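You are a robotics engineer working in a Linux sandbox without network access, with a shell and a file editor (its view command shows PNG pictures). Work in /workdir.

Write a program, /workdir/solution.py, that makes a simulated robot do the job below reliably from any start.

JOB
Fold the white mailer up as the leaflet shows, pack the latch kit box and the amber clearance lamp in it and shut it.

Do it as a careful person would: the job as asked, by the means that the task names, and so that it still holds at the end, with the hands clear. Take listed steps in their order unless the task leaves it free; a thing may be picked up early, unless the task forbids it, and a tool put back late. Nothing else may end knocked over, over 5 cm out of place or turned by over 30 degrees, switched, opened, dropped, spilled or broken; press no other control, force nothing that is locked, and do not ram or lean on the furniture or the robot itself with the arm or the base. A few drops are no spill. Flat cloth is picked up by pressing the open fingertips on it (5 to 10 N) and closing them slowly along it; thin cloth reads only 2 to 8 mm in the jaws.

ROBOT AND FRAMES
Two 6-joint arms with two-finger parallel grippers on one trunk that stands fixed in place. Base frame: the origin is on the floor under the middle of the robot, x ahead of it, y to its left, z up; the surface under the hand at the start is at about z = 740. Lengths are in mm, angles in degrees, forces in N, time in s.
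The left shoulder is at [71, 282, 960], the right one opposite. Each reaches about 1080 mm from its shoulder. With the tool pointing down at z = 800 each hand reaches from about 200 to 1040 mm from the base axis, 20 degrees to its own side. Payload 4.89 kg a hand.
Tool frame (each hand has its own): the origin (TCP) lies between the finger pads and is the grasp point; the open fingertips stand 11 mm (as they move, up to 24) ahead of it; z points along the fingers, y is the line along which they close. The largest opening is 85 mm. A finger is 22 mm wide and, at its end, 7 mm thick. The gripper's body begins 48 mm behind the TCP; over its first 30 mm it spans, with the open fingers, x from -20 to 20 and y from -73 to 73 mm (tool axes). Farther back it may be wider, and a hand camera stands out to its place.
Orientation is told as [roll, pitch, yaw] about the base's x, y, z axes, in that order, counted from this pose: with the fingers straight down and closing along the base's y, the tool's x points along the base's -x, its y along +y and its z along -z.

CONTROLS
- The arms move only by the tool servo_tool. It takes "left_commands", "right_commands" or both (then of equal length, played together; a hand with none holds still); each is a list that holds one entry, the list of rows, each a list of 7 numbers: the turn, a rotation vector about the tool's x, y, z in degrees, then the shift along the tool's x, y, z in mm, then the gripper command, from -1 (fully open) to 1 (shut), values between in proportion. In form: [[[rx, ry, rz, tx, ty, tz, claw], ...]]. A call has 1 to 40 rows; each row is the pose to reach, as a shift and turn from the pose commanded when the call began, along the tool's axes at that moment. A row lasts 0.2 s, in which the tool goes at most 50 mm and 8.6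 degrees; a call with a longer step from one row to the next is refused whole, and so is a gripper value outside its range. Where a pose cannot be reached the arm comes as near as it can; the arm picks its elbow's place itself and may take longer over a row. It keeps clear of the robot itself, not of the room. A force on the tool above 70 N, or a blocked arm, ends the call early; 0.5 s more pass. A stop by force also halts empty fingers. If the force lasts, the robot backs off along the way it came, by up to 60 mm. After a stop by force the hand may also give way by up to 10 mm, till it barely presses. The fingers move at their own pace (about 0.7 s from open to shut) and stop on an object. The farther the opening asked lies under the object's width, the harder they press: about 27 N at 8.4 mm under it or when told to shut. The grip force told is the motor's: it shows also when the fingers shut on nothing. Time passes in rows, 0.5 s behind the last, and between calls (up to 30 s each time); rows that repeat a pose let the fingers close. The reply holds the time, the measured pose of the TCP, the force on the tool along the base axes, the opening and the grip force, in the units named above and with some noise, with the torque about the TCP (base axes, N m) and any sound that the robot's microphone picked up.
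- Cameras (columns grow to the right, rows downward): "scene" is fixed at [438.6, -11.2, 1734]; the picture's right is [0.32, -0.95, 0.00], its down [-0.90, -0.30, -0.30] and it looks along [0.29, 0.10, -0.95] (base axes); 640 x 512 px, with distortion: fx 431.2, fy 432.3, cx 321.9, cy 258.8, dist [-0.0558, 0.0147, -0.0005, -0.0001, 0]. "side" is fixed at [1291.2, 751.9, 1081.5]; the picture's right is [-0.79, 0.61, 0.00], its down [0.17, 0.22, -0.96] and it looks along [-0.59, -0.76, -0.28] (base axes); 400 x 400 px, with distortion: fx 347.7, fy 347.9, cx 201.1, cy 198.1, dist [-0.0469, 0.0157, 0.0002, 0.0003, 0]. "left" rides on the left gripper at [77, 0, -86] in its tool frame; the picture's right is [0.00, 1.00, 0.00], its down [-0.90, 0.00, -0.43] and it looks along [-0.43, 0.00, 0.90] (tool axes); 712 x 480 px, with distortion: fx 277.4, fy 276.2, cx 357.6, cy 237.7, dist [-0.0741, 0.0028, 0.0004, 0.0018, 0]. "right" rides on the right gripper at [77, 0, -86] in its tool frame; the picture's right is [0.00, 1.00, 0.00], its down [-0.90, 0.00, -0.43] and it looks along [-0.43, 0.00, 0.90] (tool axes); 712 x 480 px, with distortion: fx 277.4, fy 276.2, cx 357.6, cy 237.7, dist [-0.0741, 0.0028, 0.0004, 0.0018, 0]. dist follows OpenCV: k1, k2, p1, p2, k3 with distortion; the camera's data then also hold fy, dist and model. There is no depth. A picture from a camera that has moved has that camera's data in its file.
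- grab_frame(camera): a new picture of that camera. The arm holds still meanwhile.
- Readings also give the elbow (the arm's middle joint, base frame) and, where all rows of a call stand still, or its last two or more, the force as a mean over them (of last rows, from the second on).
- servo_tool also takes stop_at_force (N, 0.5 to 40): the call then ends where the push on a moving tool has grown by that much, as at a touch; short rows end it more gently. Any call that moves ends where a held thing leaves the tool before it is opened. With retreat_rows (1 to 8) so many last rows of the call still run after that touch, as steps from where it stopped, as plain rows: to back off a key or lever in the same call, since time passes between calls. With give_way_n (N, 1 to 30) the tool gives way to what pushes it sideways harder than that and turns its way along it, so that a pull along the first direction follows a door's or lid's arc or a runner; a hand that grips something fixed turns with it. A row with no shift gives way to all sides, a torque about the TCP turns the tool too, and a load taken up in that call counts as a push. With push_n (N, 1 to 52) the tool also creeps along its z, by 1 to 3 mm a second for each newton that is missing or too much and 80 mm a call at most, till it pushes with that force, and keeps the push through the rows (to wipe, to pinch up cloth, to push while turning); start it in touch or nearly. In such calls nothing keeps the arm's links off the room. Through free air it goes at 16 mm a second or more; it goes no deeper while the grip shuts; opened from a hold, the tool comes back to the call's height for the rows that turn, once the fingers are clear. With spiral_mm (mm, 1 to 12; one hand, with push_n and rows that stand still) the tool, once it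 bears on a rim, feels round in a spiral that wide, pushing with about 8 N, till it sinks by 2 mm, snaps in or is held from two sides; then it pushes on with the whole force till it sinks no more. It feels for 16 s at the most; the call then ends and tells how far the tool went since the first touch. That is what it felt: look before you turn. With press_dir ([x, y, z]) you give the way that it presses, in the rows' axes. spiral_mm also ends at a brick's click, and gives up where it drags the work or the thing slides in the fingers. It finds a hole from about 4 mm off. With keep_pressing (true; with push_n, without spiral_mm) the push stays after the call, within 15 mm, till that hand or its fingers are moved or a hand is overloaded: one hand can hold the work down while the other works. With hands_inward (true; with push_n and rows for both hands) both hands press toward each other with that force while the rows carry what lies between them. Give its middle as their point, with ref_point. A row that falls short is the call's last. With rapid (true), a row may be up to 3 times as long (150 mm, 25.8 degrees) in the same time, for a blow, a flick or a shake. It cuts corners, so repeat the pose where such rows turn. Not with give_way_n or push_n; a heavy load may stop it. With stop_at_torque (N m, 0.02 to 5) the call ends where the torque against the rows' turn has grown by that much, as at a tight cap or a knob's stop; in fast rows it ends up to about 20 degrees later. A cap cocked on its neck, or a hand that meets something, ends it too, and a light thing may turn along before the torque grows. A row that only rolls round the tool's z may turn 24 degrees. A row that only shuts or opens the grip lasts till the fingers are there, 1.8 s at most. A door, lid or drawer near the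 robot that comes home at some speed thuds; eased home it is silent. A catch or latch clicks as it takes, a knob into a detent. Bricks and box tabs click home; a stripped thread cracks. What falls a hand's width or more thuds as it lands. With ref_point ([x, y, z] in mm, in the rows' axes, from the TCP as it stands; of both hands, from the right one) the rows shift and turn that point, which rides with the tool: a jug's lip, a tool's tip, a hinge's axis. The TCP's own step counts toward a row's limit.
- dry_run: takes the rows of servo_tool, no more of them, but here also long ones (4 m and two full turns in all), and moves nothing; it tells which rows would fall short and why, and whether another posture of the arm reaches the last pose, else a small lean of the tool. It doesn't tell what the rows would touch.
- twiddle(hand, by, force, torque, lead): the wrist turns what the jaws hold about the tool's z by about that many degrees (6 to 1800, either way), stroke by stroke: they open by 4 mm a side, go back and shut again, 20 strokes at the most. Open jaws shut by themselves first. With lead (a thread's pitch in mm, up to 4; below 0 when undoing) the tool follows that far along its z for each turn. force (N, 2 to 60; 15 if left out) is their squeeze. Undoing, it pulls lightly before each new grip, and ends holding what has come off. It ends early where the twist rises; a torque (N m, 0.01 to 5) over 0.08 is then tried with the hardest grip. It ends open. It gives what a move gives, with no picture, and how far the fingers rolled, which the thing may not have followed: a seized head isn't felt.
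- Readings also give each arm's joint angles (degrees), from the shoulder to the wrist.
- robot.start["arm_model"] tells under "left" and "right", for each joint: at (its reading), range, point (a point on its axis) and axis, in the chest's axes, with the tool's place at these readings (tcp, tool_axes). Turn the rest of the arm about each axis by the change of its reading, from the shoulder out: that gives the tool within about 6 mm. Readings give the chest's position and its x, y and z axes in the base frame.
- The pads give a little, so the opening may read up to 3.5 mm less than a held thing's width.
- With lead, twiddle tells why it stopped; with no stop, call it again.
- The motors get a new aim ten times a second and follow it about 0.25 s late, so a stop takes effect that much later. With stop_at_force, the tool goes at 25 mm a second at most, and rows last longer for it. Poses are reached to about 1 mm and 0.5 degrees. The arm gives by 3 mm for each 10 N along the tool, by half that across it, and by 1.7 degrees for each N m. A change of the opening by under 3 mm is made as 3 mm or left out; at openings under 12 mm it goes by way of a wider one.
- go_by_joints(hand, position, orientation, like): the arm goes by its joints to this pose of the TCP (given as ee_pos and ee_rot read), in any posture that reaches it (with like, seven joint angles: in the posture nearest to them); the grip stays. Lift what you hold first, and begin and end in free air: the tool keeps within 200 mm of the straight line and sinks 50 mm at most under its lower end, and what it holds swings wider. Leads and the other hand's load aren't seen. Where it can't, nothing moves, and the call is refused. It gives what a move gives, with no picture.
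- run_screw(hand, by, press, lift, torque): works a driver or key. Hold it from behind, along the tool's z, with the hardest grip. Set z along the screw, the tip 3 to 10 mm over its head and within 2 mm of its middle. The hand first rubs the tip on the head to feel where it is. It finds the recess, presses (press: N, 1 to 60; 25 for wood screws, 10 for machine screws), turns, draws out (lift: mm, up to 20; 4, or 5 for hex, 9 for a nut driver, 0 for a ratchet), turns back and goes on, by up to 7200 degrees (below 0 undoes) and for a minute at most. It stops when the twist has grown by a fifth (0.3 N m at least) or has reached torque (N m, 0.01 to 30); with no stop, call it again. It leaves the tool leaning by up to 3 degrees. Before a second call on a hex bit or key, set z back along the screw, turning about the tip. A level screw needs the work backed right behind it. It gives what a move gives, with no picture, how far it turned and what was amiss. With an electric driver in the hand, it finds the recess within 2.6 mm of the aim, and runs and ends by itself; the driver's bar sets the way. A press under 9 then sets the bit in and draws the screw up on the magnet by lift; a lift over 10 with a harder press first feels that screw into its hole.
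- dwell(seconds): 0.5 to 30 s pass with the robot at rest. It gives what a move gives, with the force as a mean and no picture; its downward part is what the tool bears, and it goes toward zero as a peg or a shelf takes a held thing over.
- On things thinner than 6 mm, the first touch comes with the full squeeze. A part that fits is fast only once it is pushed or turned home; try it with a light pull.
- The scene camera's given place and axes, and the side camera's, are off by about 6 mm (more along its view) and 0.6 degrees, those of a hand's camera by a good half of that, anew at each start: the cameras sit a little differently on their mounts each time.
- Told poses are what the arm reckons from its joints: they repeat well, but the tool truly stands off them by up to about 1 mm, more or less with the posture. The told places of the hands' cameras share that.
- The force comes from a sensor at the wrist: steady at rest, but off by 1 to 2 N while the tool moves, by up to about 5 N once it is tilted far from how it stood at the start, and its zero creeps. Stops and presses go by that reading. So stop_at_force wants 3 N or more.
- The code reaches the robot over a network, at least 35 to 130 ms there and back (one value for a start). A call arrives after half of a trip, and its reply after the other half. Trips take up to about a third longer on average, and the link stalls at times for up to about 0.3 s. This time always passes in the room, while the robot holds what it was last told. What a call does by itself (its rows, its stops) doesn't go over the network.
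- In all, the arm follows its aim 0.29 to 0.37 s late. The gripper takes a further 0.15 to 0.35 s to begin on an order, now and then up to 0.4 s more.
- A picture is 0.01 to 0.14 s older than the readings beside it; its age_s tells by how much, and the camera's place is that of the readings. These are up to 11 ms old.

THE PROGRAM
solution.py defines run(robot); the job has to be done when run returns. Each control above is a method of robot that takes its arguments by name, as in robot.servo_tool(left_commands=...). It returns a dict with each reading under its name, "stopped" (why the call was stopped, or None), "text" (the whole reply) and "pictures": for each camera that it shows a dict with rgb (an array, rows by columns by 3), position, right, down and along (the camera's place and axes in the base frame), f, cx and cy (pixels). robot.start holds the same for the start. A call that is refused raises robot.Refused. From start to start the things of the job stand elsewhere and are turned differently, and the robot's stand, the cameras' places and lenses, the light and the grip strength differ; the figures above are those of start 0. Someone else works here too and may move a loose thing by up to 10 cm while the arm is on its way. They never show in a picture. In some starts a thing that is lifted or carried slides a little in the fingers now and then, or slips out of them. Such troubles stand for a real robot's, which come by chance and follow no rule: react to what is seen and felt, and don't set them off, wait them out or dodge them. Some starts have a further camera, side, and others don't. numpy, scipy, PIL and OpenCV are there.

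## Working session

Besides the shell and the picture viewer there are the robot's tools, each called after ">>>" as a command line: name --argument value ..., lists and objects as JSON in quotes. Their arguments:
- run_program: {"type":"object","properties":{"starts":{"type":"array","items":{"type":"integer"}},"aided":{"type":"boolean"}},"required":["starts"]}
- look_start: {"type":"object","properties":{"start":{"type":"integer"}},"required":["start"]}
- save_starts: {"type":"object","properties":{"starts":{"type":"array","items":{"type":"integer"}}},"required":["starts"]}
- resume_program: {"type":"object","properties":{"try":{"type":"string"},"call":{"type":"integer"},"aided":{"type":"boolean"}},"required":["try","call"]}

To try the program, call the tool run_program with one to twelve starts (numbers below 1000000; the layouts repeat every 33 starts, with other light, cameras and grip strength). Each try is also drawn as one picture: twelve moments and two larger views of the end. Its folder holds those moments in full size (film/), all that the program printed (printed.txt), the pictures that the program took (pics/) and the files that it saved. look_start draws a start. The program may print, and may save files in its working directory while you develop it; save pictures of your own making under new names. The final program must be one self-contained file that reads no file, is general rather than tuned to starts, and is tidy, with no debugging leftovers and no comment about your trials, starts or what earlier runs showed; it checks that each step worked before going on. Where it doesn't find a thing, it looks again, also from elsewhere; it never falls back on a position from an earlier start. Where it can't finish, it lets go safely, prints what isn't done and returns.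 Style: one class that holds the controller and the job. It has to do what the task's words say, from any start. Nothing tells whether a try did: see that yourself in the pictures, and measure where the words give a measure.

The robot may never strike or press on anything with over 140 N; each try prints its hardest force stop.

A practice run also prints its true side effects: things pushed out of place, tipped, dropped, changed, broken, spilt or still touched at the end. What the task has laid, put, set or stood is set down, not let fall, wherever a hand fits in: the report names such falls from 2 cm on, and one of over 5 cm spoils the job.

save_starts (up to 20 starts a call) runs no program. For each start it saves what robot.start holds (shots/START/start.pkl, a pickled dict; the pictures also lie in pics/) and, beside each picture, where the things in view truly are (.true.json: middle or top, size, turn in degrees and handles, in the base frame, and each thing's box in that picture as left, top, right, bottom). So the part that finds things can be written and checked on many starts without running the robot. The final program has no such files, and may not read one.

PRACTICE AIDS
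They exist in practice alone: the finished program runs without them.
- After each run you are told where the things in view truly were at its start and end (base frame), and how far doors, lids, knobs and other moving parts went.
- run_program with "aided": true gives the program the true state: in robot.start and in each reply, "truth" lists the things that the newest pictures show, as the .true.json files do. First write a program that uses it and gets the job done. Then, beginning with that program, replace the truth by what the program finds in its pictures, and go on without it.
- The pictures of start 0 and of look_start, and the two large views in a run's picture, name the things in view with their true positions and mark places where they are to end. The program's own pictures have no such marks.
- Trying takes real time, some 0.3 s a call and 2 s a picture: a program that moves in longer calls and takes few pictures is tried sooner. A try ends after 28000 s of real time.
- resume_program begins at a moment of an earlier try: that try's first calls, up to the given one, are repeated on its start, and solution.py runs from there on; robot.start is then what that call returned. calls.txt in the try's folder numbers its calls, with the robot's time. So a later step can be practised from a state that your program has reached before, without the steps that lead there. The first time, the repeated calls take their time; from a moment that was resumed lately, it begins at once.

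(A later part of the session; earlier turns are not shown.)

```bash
    def raise_back_wall(self):
        """Tips the floor up against the held back wall and lays it down again, so a finger fits under the lid."""
        if self.folds['back wall'] < 15:
            self.hold(1, 'back wall')
            self._now('back 1', 'base front back rfe lfe rout lout rtop ltop rin lin')
            self.break_crease(-1, (-35, -117.5), -Y, 171, -X, 56, 10)
            self.shift(-1, 0 * Z, hold=10)
            self.move(-1, (self.pose(-1)[0] + vec(0, -25, -8),), (vec(-35, -105, 100),), (vec(-35, -135, 70),),
                      (vec(0, -130, 130),), (vec(0, -38, 75), aim(lean(48, -90), -X)))
            self.move(1, (self.pose(1)[0] + 20 * Z,), (vec(100, 88, 68),))
            self.move(-1, *[(vec(0, 57 - 101 * cos(a), 7.7 + 101 * sin(a)),) for a in span(30, 1, 5)])
            self.holding = -1, 'tipped floor'
            self.press(-1, 25)
            self.withdraw(1, (vec(175, 88, 110),))
            if not self.check('back wall', 30, 15, 70):
                return False
        else:
            self.hold(-1, 'floor')
        self._now('back 2', 'back lid rwing lwing rbe lbe flap')
        (x, y, _), axes = self.back_wall_pose(20)
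        self.move(1, (vec(175, 100, 100), axes), (vec(175, y, 60),), (vec(175, y, 14),), (vec(x, y, 14),))
        path = [self.back_wall_pose(angle) for angle in span(20, 130, 6)]
        path += [self.back_wall_pose(130 + 8 * k, k) for k in span(0.1, 1, 0.1)]
        path += [self.back_wall_pose(angle, 1) for angle in span(142, 166, 4)]
        self.overbend(1, path, len(path) - 9)
        self.withdraw(1, (self.pose(1)[0] + 70 * X,))
        self.folds.update({'lid': -3, 'left back ear': -12, 'right back ear': -12})
        return self.check('back wall', 88, 75, 100)

    def break_front_wall(self):
        self.hold(-1, 'floor')
        self._now('front 1', 'front')
        self.move(1, (vec(150, -130, 100), aim(Z, X)))
        self.break_crease(1, (-23, -117.5), -Y, 63, X, 56, 12)
        tip = self.pose(1)[0] - 45 * Y
        self.withdraw(1, (tip,), (vec(100, tip[1], 110),))
        return self.check('front wall', 28, 15, 70)

    @staticmethod
    def front_wall_pose(angle):
        point, normal = hinged(vec(-50, -54, HALF_CARD), -Y, angle, np.interp(angle, (60, 125, 160), (46, 52, 44)))
        tip, axes = against(point, normal, aim(lean(np.interp(angle, (80, 137), (50, 10)), -90), X))
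        return vec(*tip[:2], max(tip[2], 7.)), axes

    def raise_front_wall(self):
        self.hold(-1, 'side flap')
        self._now('front 2', 'front lfe rfe')
        path = [self.front_wall_pose(angle) for angle in span(15, 160, 8)]
        self.move(1, (vec(100, -145, 90), path[0][1]), (vec(-50, -145, 30),))
        self.move(1, (vec(-50, -140, 7),), step=10)
        self.overbend(1, path, 13)
        self.withdraw(1, (vec(-50, -110, 100),))
        self.folds.update({'left front ear': -12, 'right front ear': -12})
        return self.check('front wall', 88, 75, 100)

    @staticmethod
    def ear_pose(end, angle):
        """Outside an ear of the upright front (-1) or back (1) wall. It is pushed low down, lest the wall give."""
        if end > 0:
            forward, outward = np.interp(angle, (20, 45, 110), (-8, 0, 32)), np.interp(angle, (20, 60, 125), (50, 54, 20))
        else:
            forward, outward = np.interp(angle, (40, 90), (15, 7)), 18
        height, radius = np.interp(angle, (45, 90), (13, 26)), np.interp(angle, (45, 90), (41, 36))
        point = vec(90, 54 * end, height) + radius * (cos(angle) * X - sin(angle) * end * Y)
        return against(point, sin(angle) * X + cos(angle) * end * Y, rot(X, forward) @ aim(lean(outward), -Y))

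    def fold_ear(self, side, end):
        self.hold(-side, 'side flap' if side > 0 else 'astride')
        self._now('ear', 'lr'[side > 0] + 'fb'[end > 0] + 'e')
        path = [self.ear_pose(end, angle) for angle in span(-30, 155, 10)]
        tip, axes = path[0]
        if end > 0:
            self.work(side, (vec(200, tip[1] + 20, 100), axes), (tip + vec(60, 20, 10),), (tip + 20 * Y,))
        else:
            self.work(side, (tip + vec(0, -20, 80), axes), (tip + vec(0, -20, 20),), (tip - 20 * Y,))
        self.overbend(side, path, 10)
        self.withdraw(side, (path[10][0] + (vec(25, 0, 10) if end > 0 else vec(10, 0, 70)),))
        return self.check(f'{HAND[side]} {END[end]} ear', 87, 72, 100)

    def square_wall(self, end):
        """Folding the ears leaves a wall leaning out; the left hand stands it up again."""
        self.hold(1, 'astride')
        self._now('nudge', END[end])
        axes = rot(X, -15 * end) @ aim(lean(55 if end > 0 else 18), -Y)
        path = [against(*hinged(vec(68, 54 * end, HALF_CARD), end * Y, angle, 42), axes) for angle in span(62, 96, 8)]
        tip = path[0][0]
        way = [(vec(200, tip[1], 100), axes), (vec(160, tip[1], 50),)] if end > 0 else [(tip + 60 * Z, axes)]
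        self.work(-1, *way, *path, hold=3)
        self.withdraw(-1, *path[::-1], *way[::-1])
        return self.check(f'{END[end]} wall', 88, 83, 95)

    def break_side(self, side):
        self.hold(-side, 'astride' if side < 0 else 'ridge')
        self._now('side 1', 'rin lin')
        self.break_crease(side, (225 * side, 0), X * side, 65, -Y, 52, 9)
        self.withdraw(side, (self.pose(side)[0] * (side, 1, 1) + 45 * X,))
        return self.check(f'{HAND[side]} inner wall', 20, 10, 60)

    def raise_side(self, side):
        """Stands the outer wall up from under the bent inner wall, and tips the inner wall over the ears."""
        def tilted(tilt):
            return rot(X, 5) @ aim(lean(tilt), -Y)

        self._now('side 2', 'rin lin rout lout rtop ltop')
        foot, path = vec(93.4, -20, HALF_CARD), []
        for outer, bend in ((0, 10), (0, 25), (12, 30)):
            tip, axes = against(*hinged(hinged(foot, X, outer, 69.8)[0], X, outer + bend, 40), tilted(50))
            path.append((vec(*tip[:2], max(tip[2], 8.)), axes))
        for angle in span(40, 91, 7):
            path.append(against(*hinged(foot, X, angle, 54), tilted(np.interp(angle, (60, 90), (56, 45)))))
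        self.work(side, (vec(250, path[0][0][1], 40), path[0][1]))
        self.work(side, (vec(245, *path[0][0][1:]),), *path, step=12, hold=2)
        self._log('outer', 1)
        path = []
        for angle in span(0, 65, 9):
            root = hinged(foot + 63 * Z, X, 90 + angle, 6.9)[0]
            point, normal = hinged(root, X, 112 + angle, np.interp(angle, (0, 60), (4, 9)))
            path.append(against(point - 2 * normal, normal, tilted(np.interp(angle, (0, 60), (30, 0)))))
        self.work(side, *path, hold=2)
        self._log('top', 1)

    def roll_side(self, side):
        """Rolls a side wall over the ears, pinches it double and presses its two tabs into the floor's slots."""
        def astride(inner, outer, height):
            return vec((inner + outer) / 2, -20, height), UPRIGHT, outer - inner

        self.hold(-side, 'astride' if side < 0 else 'ridge')
        self.raise_side(side)
        self.clicks = 0
        self.work(side, astride(72, 72, 71), astride(46, 108, 71), hold=3)
        self._log('open', 1)
        self.work(side, *[astride(*way) for way in ((46, 106, 62), (46, 102, 56), (50, 97, 46), (60, 96, 36))], step=5)
        for _ in range(3):
            self.work(side, astride(69, 96, 26), step=5, hold=2)
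            self._log('down', 1)
            self.work(side, astride(79, 95.5, 29), astride(90, 90, 32), step=1, hold=4)
            self._log('shut', 1)
            self.work(side, astride(90, 90, 28), astride(78, 102, 28), hold=2)
            self.work(side, astride(78, 102, 80), astride(86, 86, 80), hold=2)
            self.work(side, astride(86, 86, 69))
            self.press(side, 26, first=2.)
            self._log('home', 1)
            self.work(side, astride(86, 86, 80))
            if self.clicks >= 2:
                break
            self.work(side, astride(60, 104, 80), hold=3)
            self.work(side, astride(60, 100, 40), step=5)
        self.withdraw(side, (vec(86, -20, 100),))
        self.folds.update({f'{HAND[side]} {name}': angle for name, angle in (
            ('wall top', 94), ('inner wall', 86), ('front ear', 90), ('back ear', 90))})
        self.folds.update({'front wall': 89.5, 'back wall': 89.5})
        return self.check(f'{HAND[side]} outer wall', 90, 84, 96) and self.clicks >= 2

    # ---------------------------------------------------------------- packing

    def grasp_axes(self, side, centre, along):
        """Tool axes for a grasp across a thing, pitched as for packing if that is in reach, else further."""
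        home = unit((self.local(vec(60, -420 * side, 0)) - centre) * (1, 1, 0))
        along = along * np.sign(along @ home)
        aside = np.cross(Z, along) * np.sign(np.cross(Z, along) @ home)
        for pitch, roll in ((20, 0), (32, 0), (45, 0), (30, 10), (45, 12), (55, 20)):
            axes = aim(cos(roll) * (cos(pitch) * Z + sin(pitch) * along) + sin(roll) * aside, along)
            if self.reaches(side, (centre + 80 * Z, axes, 85), (centre + 7 * Z - 12 * home, axes, 70)):
                return axes, (pitch, roll) == (20, 0)
        raise RuntimeError('a thing lies out of reach')

    def pick(self, thing, seen):
        """Takes a thing off the bench and tells whether it is held as packing wants it."""
        side, width = THINGS[thing]['side'], THINGS[thing]['width']
        for _ in range(4):
            centre = seen[0]
            axes, handy = self.grasp_axes(side, *seen)
            self.move(side, (centre + 80 * Z, axes, 85), hold=2)
            seen = self.spot(self.look(HAND[side]), thing, centre, 170, 1.) or self.find(thing)
            self._seen(thing, seen)
            if np.linalg.norm(seen[0] - centre) < 15 and np.linalg.norm(self.pose(side)[0][:2] - centre[:2]) < 5:
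                break
        else:
            raise RuntimeError(f'the {thing} is not seen well enough')
        axes, handy = self.grasp_axes(side, *seen)
        tip = seen[0] + Z * (3 + sag(axes, width))
        self.move(side, (tip + 24 * Z, axes, width + 22))
        self.feel_to(side, tip)
        self.grip(side, width - 12)
        self._log('grip')
        if abs(self.opening(side) - width) > 7:
            raise RuntimeError(f'the {thing} is not between the fingers')
        self.carrying = thing
        self.shift(side, 25 * Z, step=12)
        return handy

    def set_down(self, thing, tip, clearance):
        side = THINGS[thing]['side']
        self.feel_to(side, tip - 5 * Z, 5, slack=20)
        self._log('down')
        self.carrying = None
        self.grip(side, THINGS[thing]['width'] + clearance)

    def lay_down(self, thing, place):
        """Sets a thing on the bench, pointing at the arm that has it."""
        side = THINGS[thing]['side']
        tip, axes, _ = self.pose(side)
        home = self.local(vec(60, -420 * side, 0)) - place
        level = np.cross(axes[:, 1], Z) * np.sign(np.cross(axes[:, 1], Z) @ axes[:, 0])
        turn = np.degrees(np.arctan2(np.cross(level, home)[2], level @ home))
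        self.move(side, (place + tip[2] * Z, rot(Z, turn) @ axes), step=25)
        self.set_down(thing, place + (tip[2] - 25) * Z, 22)
        self.shift(side, 90 * Z)

    def is_packed(self, thing):
        """Looks into the mailer: the thing must lie on the floor, clear of where the wings and the flap go."""
        side = THINGS[thing]['side']
        self.move(side, (vec(THINGS[thing]['slot'], -22, 170), aim(Z, -Y), 85), hold=2)
        seen = self.spot(self.look(HAND[side]), thing, 0 * X, 100, 1., 2 * HALF_CARD)
        self._seen(thing, seen)
        self.withdraw(side)
        return bool(seen) and abs(seen[0][0]) < 50 and seen[0][1] > -3

    def pack(self, thing):
        side, slot, gate = (THINGS[thing][key] for key in ('side', 'slot', 'gate'))
        self.release()
        self._now('pack', '')
        seen = self.find(thing)
        self.work(side, (vec(260, -20, 140),))
        while not self.pick(thing, seen):
            self.lay_down(thing, vec(*THINGS[thing]['aside'], 0))
            seen = vec(*THINGS[thing]['aside'], 0), self.pose(side)[1][:, 0] * (1, 1, 0)
        x, y, z = self.pose(side)[0]
        self.move(side, (vec(side * max(side * x, side * gate[0]), y, z),), (vec(*gate, z), PACKING),
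                  (vec(*gate, 90),), (vec(slot, -15, 90),), step=25, hold=2)
        view = self.locate()[side > 0]
        tip = self.pose(side)[0]
        held = self.spot(view, thing, tip, 70, 1., tip[2] - 7)
        self._seen(thing, held)
        if not held:
            raise RuntimeError(f'the {thing} has shifted in the fingers')
        place = vec(slot, 3.5 - held[0][1] + tip[1], 7 + 2 * HALF_CARD)
        self.move(side, (place + vec(0, -2, 72),))
        self.feel_to(side, place + 20 * Z, 5)
        self.set_down(thing, place, 7)
        self.move(side, (place + vec(0, -4, 30),), (vec(slot, -20, 100),))
        if thing == KIT:
            self.move(side, (vec(22, -5, 80), PACKING, 0), (vec(22, 7, 30),))
            self.feel_to(side, vec(22, 7, 10))
            self.move(side, (vec(-8, 7, 10),), (vec(0, 7, 10),), step=8)
            self.move(side, (vec(0, -20, 110),))
        return self.is_packed(thing)

    # ---------------------------------------------------------------- shutting

    @staticmethod
    def wing_pose(angle):
        point = vec(82, 57.5, 114) + 44 * (cos(angle) * X - sin(angle) * Y)
        axes = rot(X, np.interp(angle, (30, 150), (0, 24))) @ aim(lean(20), -Y)
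        return against(point, sin(angle) * X + cos(angle) * Y, axes)

    def fold_wing(self, side):
        self.hold(-side, 'ridge')
        self._now('wing', 'lr'[side > 0] + 'wing')
        path = [self.wing_pose(angle) for angle in span(-15, 163, 10)]
        tip, axes = path[0]
        self.work(side, (vec(200, tip[1] + 10, 120), axes), (tip + 10 * Y,))
        self.overbend(side, path, 10)
        self.withdraw(side)
        return self.check(f'{HAND[side]} wing', 96, 87, 112)

    @staticmethod
    def flap_crease(lid):
        """The middle of the tuck flap's crease, with the lid turned forward from upright by `lid`."""
        return hinged(vec(0, 54, 64.4), Y, 90 + lid, 104.5)[0]

    def fold_flap(self):
        """A push would only tip the lid, so the left hand pinches the tuck flap and twists it about its crease."""
        self.hold(1, 'ridge')
        self._now('flap', 'flap lid')
        path = []
        for angle in span(0, 88, 8):
            lid = self.folds['lid'] - angle / 8
            out = hinged(0, Y, 90 + lid + angle, 1.)[0]
            path.append((self.flap_crease(lid) + 35 * X + 26 * out, aim(out, X)))
        tip, axes = path[0]
        self.work(-1, (vec(170, -20, 255), axes), (tip + 60 * Z, axes, 44))
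        self.feel_to(-1, tip * (-1, 1, 1), 6)
        self.grip(-1, 0)
        self._log('pinched')
        self.overbend(-1, path, 5)
        self.grip(-1, 30)
        tip, axes = path[-5]
        self.withdraw(-1, (tip - 50 * axes[:, 2],), (vec(170, -30, 220),))
        return self.check('tuck flap', 50, 35, 100)

    def tuck_pose(self, lid, flap, radius, gap=None):
        """One fingertip on the tuck flap and, unless an opening is given, the other on the lid."""
        point, normal = hinged(self.flap_crease(lid), Y, 90 + lid + flap, radius)
        _, front, height = point + normal * HALF_CARD
        gap = gap or 54 - ((height - 64.4) * sin(lid) - HALF_CARD) / cos(lid) - front
        return vec(15, front + gap / 2, height), aim(Z, X), gap

    def shut(self):
        """The fingers straddle the flap's crease: one bends the flap in past the front wall, the other lowers the lid."""
        self.release()
        self.hold(1, 'ridge')
        self._now('shut', 'flap lid')
        tip, axes, gap = self.tuck_pose(-8, 35, 44, 70)
        self.work(-1, (vec(150, -20, 250), axes), (tip + 40 * Z, axes, gap))
        self.work(-1, *[self.tuck_pose(-8, flap, 40, 70) for flap in span(35, 112, 10)], hold=2)
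        self._log('down', 1)
        path = [self.tuck_pose(lid, 112, np.interp(lid, (45, 70), (36, 26))) for lid in span(-6, 70, 4)]
        self.work(-1, *path, hold=2)
        self._log('in', 1)
        tip, axes, gap = path[-1]
        rear = tip[1] + gap / 2
        self.work(-1, (vec(15, rear - 45, tip[2]), axes, 84), hold=3)
        self.work(-1, (vec(15, rear - 48, 63),), step=2, hold=2)
        self._log('low', 1)
        self.work(-1, (vec(15, rear - 48, 90),), (vec(0, -38, 90), axes, 0), hold=2)
        self.work(-1, (vec(0, -38, 68),), step=4)
        self.press(-1, 15)
        self._log('pressed', 1)
        self.withdraw(-1, (vec(0, -38, 110),))
        self.release()
        self.folds['tuck flap'] = 89
        return self.check('lid', 90, 86, 98)

    # ---------------------------------------------------------------- the job

    def plan(self):
        """The steps in the leaflet's order; each tells whether it worked."""
        steps = [('choose a place', self.choose_place), ('lay the lamp aside', self.clear_lamp),
                 ('lay the blank ready', self.drag_blank), ('check the cameras', self.calibrate),
                 ('raise the back wall', self.raise_back_wall), ('bend the front wall', self.break_front_wall),
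                 ('raise the front wall', self.raise_front_wall)]
        steps += [(f'fold the {HAND[side]} {END[end]} ear', self.fold_ear, side, end)
                  for side in (1, -1) for end in (1, -1)]
        steps += [(f'square the {END[end]} wall', self.square_wall, end) for end in END]
        for side, hand in HAND.items():
            steps += [(f'bend the {hand} wall', self.break_side, side), (f'lock the {hand} wall', self.roll_side, side)]
        steps += [(f'pack the {thing}', self.pack, thing) for thing in THINGS]
        steps += [(f'fold the {HAND[side]} wing', self.fold_wing, side) for side in (1, -1)]
        return steps + [('fold the tuck flap', self.fold_flap), ('shut the lid', self.shut)]

    def attempt(self, step, *arguments):
        try:
            return step(*arguments)
        except (RuntimeError, self.robot.Refused) as trouble:
            print('Trouble:', trouble)
            self._trouble()
        try:
            self.recover()
        except (RuntimeError, self.robot.Refused) as trouble:
            print('Trouble while backing off:', trouble)
        return False

    def run(self):
        steps = self.plan()
        for number, (what, *step) in enumerate(steps):
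            self._step(what)
            if not any(self.attempt(*step) for _ in range(3)):
                print('Not done:', ', '.join(what for what, *_ in steps[number:]))
                break
        else:
            print('The mailer is folded, packed and shut.')
        self.attempt(self.release)
        self.attempt(self.stand_clear)


def run(robot):
    MailerJob(robot).run()
EOF
cat > dev.py <<'EOF'


import pickle, time, traceback
np.set_printoptions(precision=1, suppress=True, linewidth=200)
SHORT = lambda n: ''.join(w[0] for w in n.split()[:-1]).upper() + n.split()[-1]


class Dev(MailerJob):
    def __init__(self, robot):
        super().__init__(robot)
        self.states, self.T, self.log, self.npic = {}, {}, [], 0
        if STATE: self.__dict__.update(pickle.loads(STATE))

    def plan(self):
        steps = super().plan(); names = [s[0] for s in steps]
        a = names.index(FIRST) if FIRST else 0
        return steps[a:names.index(LAST) + 1 if LAST else None]

    def run(self):
        super().run()
        pickle.dump(self.log, open('log.pkl', 'wb'))

    def attempt(self, step, *a):
        if step.__name__ in ('release', 'stand_clear') and LAST: self._step('END'); return True
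        self.tries = getattr(self, 'tries', 0) + 1
        if self.tries > TRIES: return False
        ok = super().attempt(step, *a)
        if not ok: print('  FAILED', step.__name__, a)
        return ok

    def _step(self, what):
        self.tries = 0
        n = self.robot._n - 1 + OFFSET
        keep = ('origin', 'yaw', 'wanted', 'sent', 'gap', 'folds', 'mounts', 'holding', 'carrying', 'goal', 'calibrated', 'placed')
        self.states[what] = self.states[n] = n, what, pickle.dumps({k: self.__dict__[k] for k in keep if k in self.__dict__})
        pickle.dump(self.states, open('state.pkl', 'wb')); pickle.dump(self.log, open('log.pkl', 'wb'))
        print(f'== {what} #{n} t={self.last.get("clock", 0):.0f}')

    def look(self, camera):
        grab = self.robot.grab_frame
        r = grab(camera=camera)
        self.T.update({t['name'].replace('white mailer ', '').replace('lid wing', 'wing'): t for t in r.get('truth', [])})
        class R: grab_frame = staticmethod(lambda camera: r)
        robot, self.robot = self.robot, R
        try: view = super().look(camera)
        finally: self.robot = robot
        view['index'] = self.npic; self.npic += 1
        return view

    def true_frame(self):
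        T = self.T
        A, B = ([(0, 0)], [T['white mailer']['centre'][:2]]) if 'white mailer' in T else ([], [])
        flat = lambda n: n in T and abs(T[n]['now']) < 2
        piv = {'front wall': (0, -53.9), 'back wall': (0, 53.9), 'left outer wall': (-93.4, 0), 'right outer wall': (93.4, 0)}
        for sd, k in (('left', -1), ('right', 1)):
            if flat(sd + ' outer wall'): piv[sd + ' wall top'] = (k * 156.3, 0); piv[sd + ' inner wall'] = (k * 163.2, 0)
            if flat('front wall'): piv[sd + ' front ear'] = (k * 89.8, -86.2)
            if flat('back wall'):
                piv[sd + ' back ear'] = (k * 89.8, 86.3); piv['lid'] = (0, 116.9)
        for n, p in piv.items():
            if n in T: A.append(p); B.append(T[n]['pivot'][:2])
        if len(A) < 2: return None
        A, B = np.array(A) @ [1, 1j], np.array(B) @ [1, 1j]
        r = np.sum((B - B.mean()) * np.conj(A - A.mean())); r /= abs(r); c = B.mean() - r * A.mean()
        return vec(c.real, c.imag, np.degrees(np.angle(r)))

    def fit(self, views, *a, **k):
        entry = dict(kind='fit', views=[(v['index'], v['camera']) for v in views], origin=self.origin.copy(), yaw=self.yaw, folds=dict(self.folds),
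                     mounts={c: m.copy() for c, m in self.mounts.items()}, a=a, k=k, truth=self.true_frame(), angles={n: t['now'] for n, t in self.T.items() if 'now' in t})
        self.log.append(entry)
        return super().fit(views, *a, **k)

    def _fitted(self, folds, hits, misses, doubt, total):
        t = self.true_frame()
        err = '' if t is None else f'ERR {(self.origin - vec(*t[:2], 0))[:2] @ self.axes[:2, :2]} {(self.yaw - t[2] + 180) % 360 - 180:.1f}'
        print(f'   fit {self.origin[:2]} {self.yaw:.1f} moved {total[:3]} n {hits}/{misses} sd {doubt.max():.2f}', err)
        if np.abs(total[-18:]).max() > 0.1: print('   mounts', *[np.round(m, 2).tolist() for m in self.mounts.values()], self.origin[2])

    def locate(self, *a, **k):
        self.T = {}
        return super().locate(*a, **k)

    def survey(self):
        self.T = {}
        return super().survey()

    def _scanned(self, name, angles, scores):
        self.log.append(dict(kind='scan', name=name, scores=scores))
        print(f'   scan {name}: {angles[scores.argmax()]:.1f} ({scores.max():.0f}, median {np.median(scores):.0f}) true', self.T.get(name, {}).get('now'), self.angles())

    def angles(self):
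        return ' '.join(f"{SHORT(n)}={t['now']:.0f}" for n, t in sorted(self.T.items()) if abs(t.get('now', 0)) > 2 and abs(t['now'] - 90) > 1.5)

    def _log(self, tag, look=0):
        extra = ''
        if look and LOOK:
            self.T = {}
            for cam in ('scene', 'side')[:1 + ('side' in CAMS)]: self.look(cam)
            extra = self.angles()
        print('  ', tag, *[f"{HAND[s][0]} {self.pose(s, True)[0]} F{self.force(s)} g{self.opening(s):.1f}" for s in HAND if np.linalg.norm(self.pose(s)[0] - mirror(s, READY[0])[0]) > 20], extra)

    def _note(self, *a):
        print('  ', *[round(float(x), 1) if isinstance(x, (float, np.floating)) else x for x in a])

    def _seen(self, thing, seen):
        t = self.T.get(thing)
        print('   seen', thing, seen and (seen[0][:2], round(np.degrees(np.arctan2(seen[1][1], seen[1][0])) % 180, 1)),
              'true', t and (self.local(vec(*t['centre'])), round((t['yaw'] - self.yaw) % 180, 1), t.get('tilt')))

    def _reply(self):
        stop = self.last['stopped']
        if stop and 'as was asked' not in stop: print('   !!', stop)
        for l in self.last['text'].split('\n'):
            if 'heard' in l or 'reach' in l: print('   **', l)

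    def _trouble(self):
        print('   at', ' < '.join(f'{f.name}:{f.lineno}' for f in traceback.extract_tb(__import__('sys').exc_info()[2])[::-1]))
        self._log('trouble', 1)

    def _now(self, *a, **k): pass


def run(robot):
    global CAMS
    CAMS = list(robot.start['pictures']) if not OFFSET else ['side']
    Dev(robot).run()
EOF
cat > mk.py <<'EOF'
"""mk.py [run[/start] step-prefix] [to=step-prefix] [look] [tries=N] | final"""
import sys,glob,pickle,py_compile,os,re
os.chdir('/workdir')
src=open('main.py').read()
if 'final' in sys.argv:
    src=''.join(l for l in src.splitlines(True) if not l.lstrip().startswith('self._'))
    assert 'self._' not in src
else:
    ns={}; exec(src,ns)
    class R: start=pickle.load(open('shots/0/start.pkl','rb'))
    names=[s[0] for s in ns['MailerJob'](R).plan()]
    full=lambda p:[n for n in names if n.startswith(p)][0]
    a=[x for x in sys.argv[1:] if '=' not in x and x!='look']; kw=dict(x.split('=') for x in sys.argv[1:] if '=' in x)
    st,off,first=None,0,None
    if a:
        d=glob.glob(f'runs/{int(a[0]):03d}_*')[0]; S=pickle.load(open(d+'/state.pkl','rb'))
        first=full(a[1]); off,_,st=S[first] if first in S else S['END']
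        print('resume',d[5:],off,first)
    src+=open('dev.py').read()+f'\nSTATE={st!r}\nOFFSET={off}\nFIRST={first!r}\nLAST={full(kw["to"]) if "to" in kw else None!r}\nLOOK={"look" in sys.argv}\nTRIES={kw.get("tries",9)}\n'
open('solution.py','w').write(src); py_compile.compile('solution.py',doraise=True)
EOF
cat > lib.py <<'EOF'
"""offline use of main.py's vision"""
import pickle,glob,json,numpy as np,cv2
from geo import load,start,truth
STATE=None;OFFSET=0;FIRST=LAST=None;LOOK=False;TRIES=9
exec(open('/workdir/main.py').read()+open('/workdir/dev.py').read())
class FR:
    start=start(0); Refused=ValueError; _n=1
    def grab_frame(s,camera): return {'pictures':{camera:s.pic}}
def job():
    return Dev(FR())
def view(s,p,cam=None):
    if isinstance(p,str): cam=p[:-4].split('_')[-1]; p=load(p)
    s.robot.pic=p; return s.look(cam)
def pix(s,v,P):
    h,w=v['rgb'].shape[:2]; U,V=np.meshgrid(np.arange(w,dtype='f4'),np.arange(h,dtype='f4'))
    u,vv=s.read(dict(v,U=U,V=V),P[None],'U','V'); return np.c_[u[0],vv[0]]
def draw(s,v,folds=None,reach=2,k=1.3):
    im=cv2.resize(np.ascontiguousarray(v['rgb'][:480,:,::-1]),None,fx=k,fy=k)
    panel,P,a,px,off,bare=s.match(v,folds or s.folds,reach)
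    if len(P):
      for q,o,b in zip(pix(s,v,P),off,bare):
        if np.isfinite(q).all(): cv2.circle(im,tuple(np.int32((q+.5)*k*16-8)),16,(0,255,0) if np.isfinite(o) else (0,0,255) if b else (255,0,0),-1,cv2.LINE_AA,4)
    c=np.zeros((int(480*k),int(712*k)+1,3),'u1'); c[:im.shape[0],:im.shape[1]]=im[:c.shape[0],:c.shape[1]]; return c
def sheet(ims,cols,f='/workdir/v/a.png'):
    ims=list(ims)
    while len(ims)%cols: ims.append(ims[0]*0)
    cv2.imwrite(f,np.vstack([np.hstack(ims[i:i+cols]) for i in range(0,len(ims),cols)]))
EOF
cat > t1.py <<'EOF'
from lib import *
import time
for i in range(33):
    s=job(); v=view(s,start(i)['pictures']['scene'],'scene'); s.T={k.replace('white mailer ',''):t for k,t in truth(i).items()}
    s.survey=lambda: v
    t=time.time(); s._note=lambda *a:None
    ok=s.search(v); f=s.fit([v]); s.choose_place()
    out=[]
    for th in THINGS:
        r=s.spot(v,th,s.local(vec(780,100,0)),560,2.); T=s.T[th]
        out.append(r and ((r[0]-s.local(vec(*T['centre'])))[:2], round((np.degrees(np.arctan2(r[1][1],r[1][0]))+s.yaw-T['yaw']+90)%180-90)))
    print(i,ok,f,s.goal[0][:2],out,round(time.time()-t,1))
EOF
python3 t1.py
```

```text
   fit [734.4 110.3] -115.0 moved [-2.2 -0.6 -1. ] n 376/0 sd 0.27 ERR [-1.1  6.4] 0.4
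0 True True [765. 105.] [(array([-2.2,  5.7]), 1), (array([0.5, 7.6]), 0)] 0.5
   fit [788.9 107.9] -161.3 moved [ 1.1 -0.3  0.7] n 377/0 sd 0.28 ERR [-3.2  4.3] 0.1
1 True True [665.  10.] [(array([-5.5,  2.6]), 0), (array([-1.7,  5. ]), 0)] 0.5
   fit [747.7 240.9] -131.1 moved [ 0.9 -2.3  0.9] n 381/0 sd 0.24 ERR [-2.3  1.4] -0.1
2 True True [640.  60.] [(array([-2.5,  2.5]), 0), (array([-3. ,  0.2]), 0)] 0.5
   fit [737.2  71.9] -146.1 moved [ 0.7 -0.3  0.9] n 377/0 sd 0.28 ERR [-2.7 12.4] -0.2
3 True True [695.  25.] [(array([-2.9, 12.7]), -1), (array([-4.2, 10.3]), 1)] 0.5
   fit [744. 228.] -135.3 moved [-1.4  1.4 -0.3] n 381/0 sd 0.24 ERR [-17.8  -6.5] -0.5
4 True True [680. 120.] [(array([-20.6,  -3.8]), -1), (array([-16.8,  -9. ]), 0)] 0.5
   fit [749.   71.6] -151.4 moved [-2.4  1.8 -1.4] n 352/0 sd 0.31 ERR [-3.9 -8.8] 0.7
5 True True [715.  75.] [(array([ -2.2, -12.8]), 0), (array([-6.7, -5.5]), 2)] 0.5
   fit [775.4 185.4] -161.0 moved [ 2.  -2.2  1. ] n 357/0 sd 0.38 ERR [ 3.  -0.4] 0.0
6 True True [675.  30.] [(array([ 4.9, -0.2]), 0), (array([-0.4, -3. ]), 0)] 0.5
   fit [749.7 169.1] -123.4 moved [-0.7 -0.9 -0.4] n 339/0 sd 0.34 ERR [-9.3  5.1] 0.1
7 True True [690.  60.] [(array([-8.5,  4.4]), 0), (array([-12.1,   4.4]), 0)] 0.5
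   fit [740.9 103.6] -170.0 moved [1.2 0.2 1. ] n 380/0 sd 0.29 ERR [6.5 4.3] -0.2
8 True True [700.  50.] [(array([6.5, 5.3]), -1), (array([5.8, 0.9]), 0)] 0.5
   fit [729.9  54.5] -154.1 moved [ 0.8  1.3 -1.1] n 382/0 sd 0.24 ERR [ 4.9 -7.9] -0.5
9 True True [645. -10.] [(array([ 2.7, -6. ]), 0), (array([  3.5, -10.9]), -1)] 0.4
   fit [760.5 100.8] -174.7 moved [ 1.4 -1.  -0.7] n 380/0 sd 0.30 ERR [0.5 7.6] -0.0
10 True True [730.  75.] [(array([1.9, 7.9]), 0), (array([-1. ,  4.6]), 1)] 0.5
   fit [747.5 237.3] -121.1 moved [-1.9  0.7 -1.1] n 363/0 sd 0.30 ERR [-9.   0.3] -0.2
11 True True [645.  65.] [(array([-7.8,  1.6]), 0), (array([-13.7,  -0.6]), -1)] 0.5
   fit [773.9 218.8] -150.2 moved [ 0.7  1.  -0.2] n 371/0 sd 0.35 ERR [2.4 7.3] -0.8
12 True True [675.  90.] [(array([ 5. , 10.5]), -1), (array([1.8, 1.7]), 0)] 0.5
   fit [734.1 114.7] -142.1 moved [-1.8 -2.  -1.1] n 380/0 sd 0.26 ERR [-0.9  2.5] 0.1
13 True True [700.  55.] [(array([-2.7,  1.9]), 1), (array([-2.3,  2.8]), 1)] 0.5
   fit [682.   34.3] -169.3 moved [ 0.4  1.7 -1.3] n 372/0 sd 0.29 ERR [4.6 3.9] 0.2
14 True True [685.  45.] [(array([6.8, 3.2]), 1), (array([3. , 4.5]), 1)] 0.5
   fit [689.2  90.6] -148.3 moved [-4.  -0.4 -1.3] n 381/0 sd 0.28 ERR [-4.1 -1.9] 0.3
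15 True True [660.  20.] [(array([-4. , -4.3]), 1), (array([-5.7, -1.8]), 3)] 0.5
   fit [770.7 136.1] -156.7 moved [-0.6  0.2 -0.7] n 379/0 sd 0.31 ERR [-20.9   9.2] -0.5
16 True True [670.  75.] [(array([-26.3,   9.3]), 0), (array([-19.4,   6.3]), -1)] 0.5
   fit [787.9 102.5] -127.3 moved [-3.2  0.  -1.3] n 383/0 sd 0.26 ERR [-6.7  6.2] 0.5
17 True True [665.  10.] [(array([-7.5,  3.5]), 1), None] 0.5
   fit [732.4 122.7] -137.3 moved [ 2.1 -0.   0.7] n 376/0 sd 0.32 ERR [-1.  -2.7] 0.4
18 True True [650.  65.] [(array([-0.6, -4.1]), 1), (array([-2.3, -1.7]), 0)] 0.5
   fit [758.2  68.1] -135.9 moved [-0.2  0.  -0.9] n 377/0 sd 0.28 ERR [14.4  7.5] 0.1
19 True True [690.  30.] [(array([15.2,  7. ]), -1), (array([12.2,  7.1]), 0)] 0.5
   fit [725.7 115.5] -189.3 moved [ 0.3  0.5 -0.3] n 366/0 sd 0.40 ERR [ 10.  -11.4] -0.1
20 True True [640.  15.] [(array([10.4, -9.9]), 1), (array([  7.1, -17.5]), 1)] 0.5
   fit [764.2 206.5] -116.8 moved [ 2.2 -0.9  0.2] n 370/0 sd 0.29 ERR [-9.5 -0.9] -0.7
21 True True [665.  25.] [(array([-8. ,  0.8]), -2), (array([-14. ,  -3.1]), -5)] 0.5
   fit [806.3 165.5] -145.0 moved [-1.1 -1.  -1. ] n 379/0 sd 0.31 ERR [-10.4   8.9] 0.1
22 True True [700.  55.] [(array([-15.6,   7.6]), 0), (array([-8.4,  9.6]), -1)] 0.5
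   fit [713.8 107.1] -180.6 moved [ 0.3  0.9 -0.6] n 370/0 sd 0.35 ERR [ 5.8 16.2] -0.0
23 True True [690.  25.] [(array([ 7.8, 16.8]), 0), (array([ 1.9, 12.3]), -1)] 0.5
   fit [778.5 221.9] -137.0 moved [1.  1.9 1. ] n 378/0 sd 0.26 ERR [2.3 6.1] 0.0
24 True True [655.  55.] [(array([0.8, 5.6]), 1), (array([0.4, 6.2]), 0)] 0.5
   fit [754.1 215.5] -139.1 moved [-2.5 -2.6 -1.1] n 340/0 sd 0.33 ERR [ 1.7 -7.1] -0.7
25 True True [680.  30.] [(array([-0. , -3.4]), -1), (array([  5.3, -12.3]), 2)] 0.5
   fit [717.4 254. ] -140.0 moved [ 2.3 -4.5  1. ] n 369/0 sd 0.30 ERR [-0.7 -8.6] -0.0
26 True True [635.  75.] [(array([-3. , -7.9]), 0), (array([-1.8, -8.5]), -1)] 0.5
   fit [737.8 150.8] -162.9 moved [-0.7 -2.7 -0.9] n 376/0 sd 0.30 ERR [ 2.4 10.3] 0.1
27 True True [665.  15.] [(array([-0.5,  8.3]), 1), (array([ 5.6, 11.7]), 0)] 0.5
   fit [759.  194.6] -122.4 moved [-0.5 -3.9  0.6] n 370/0 sd 0.29 ERR [4.  7.3] 0.6
28 True True [685.  25.] [(array([0. , 5.1]), 1), (array([ 3.7, 10.8]), -2)] 0.5
   fit [719.1 229.3] -121.1 moved [-1.6  0.3 -1.1] n 379/0 sd 0.26 ERR [-7.2  5.5] 0.4
29 True True [590.  75.] [(array([-10.4,   3.9]), 0), (array([-7.7,  6.2]), 0)] 0.5
   fit [803.5 206.3] -169.5 moved [-2.  -1.9 -1.5] n 377/0 sd 0.26 ERR [5.2 3.9] 0.2
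30 True True [670.  40.] [(array([3.4, 1.8]), 0), (array([5.3, 5.2]), 0)] 0.5
   fit [709.1 166.4] -117.3 moved [-1.7 -1.8 -0.3] n 368/0 sd 0.24 ERR [-4.1  1.4] -0.4
31 True True [720.  80.] [(array([-3.7,  4.2]), -1), None] 0.5
   fit [731.6 164.9] -120.3 moved [ 0.4 -2.5 -0.3] n 371/0 sd 0.32 ERR [-6.4  1.4] 0.0
32 True True [700.  65.] [(array([-9.9,  2.7]), 1), (array([-4.1,  0.3]), 1)] 0.5
```

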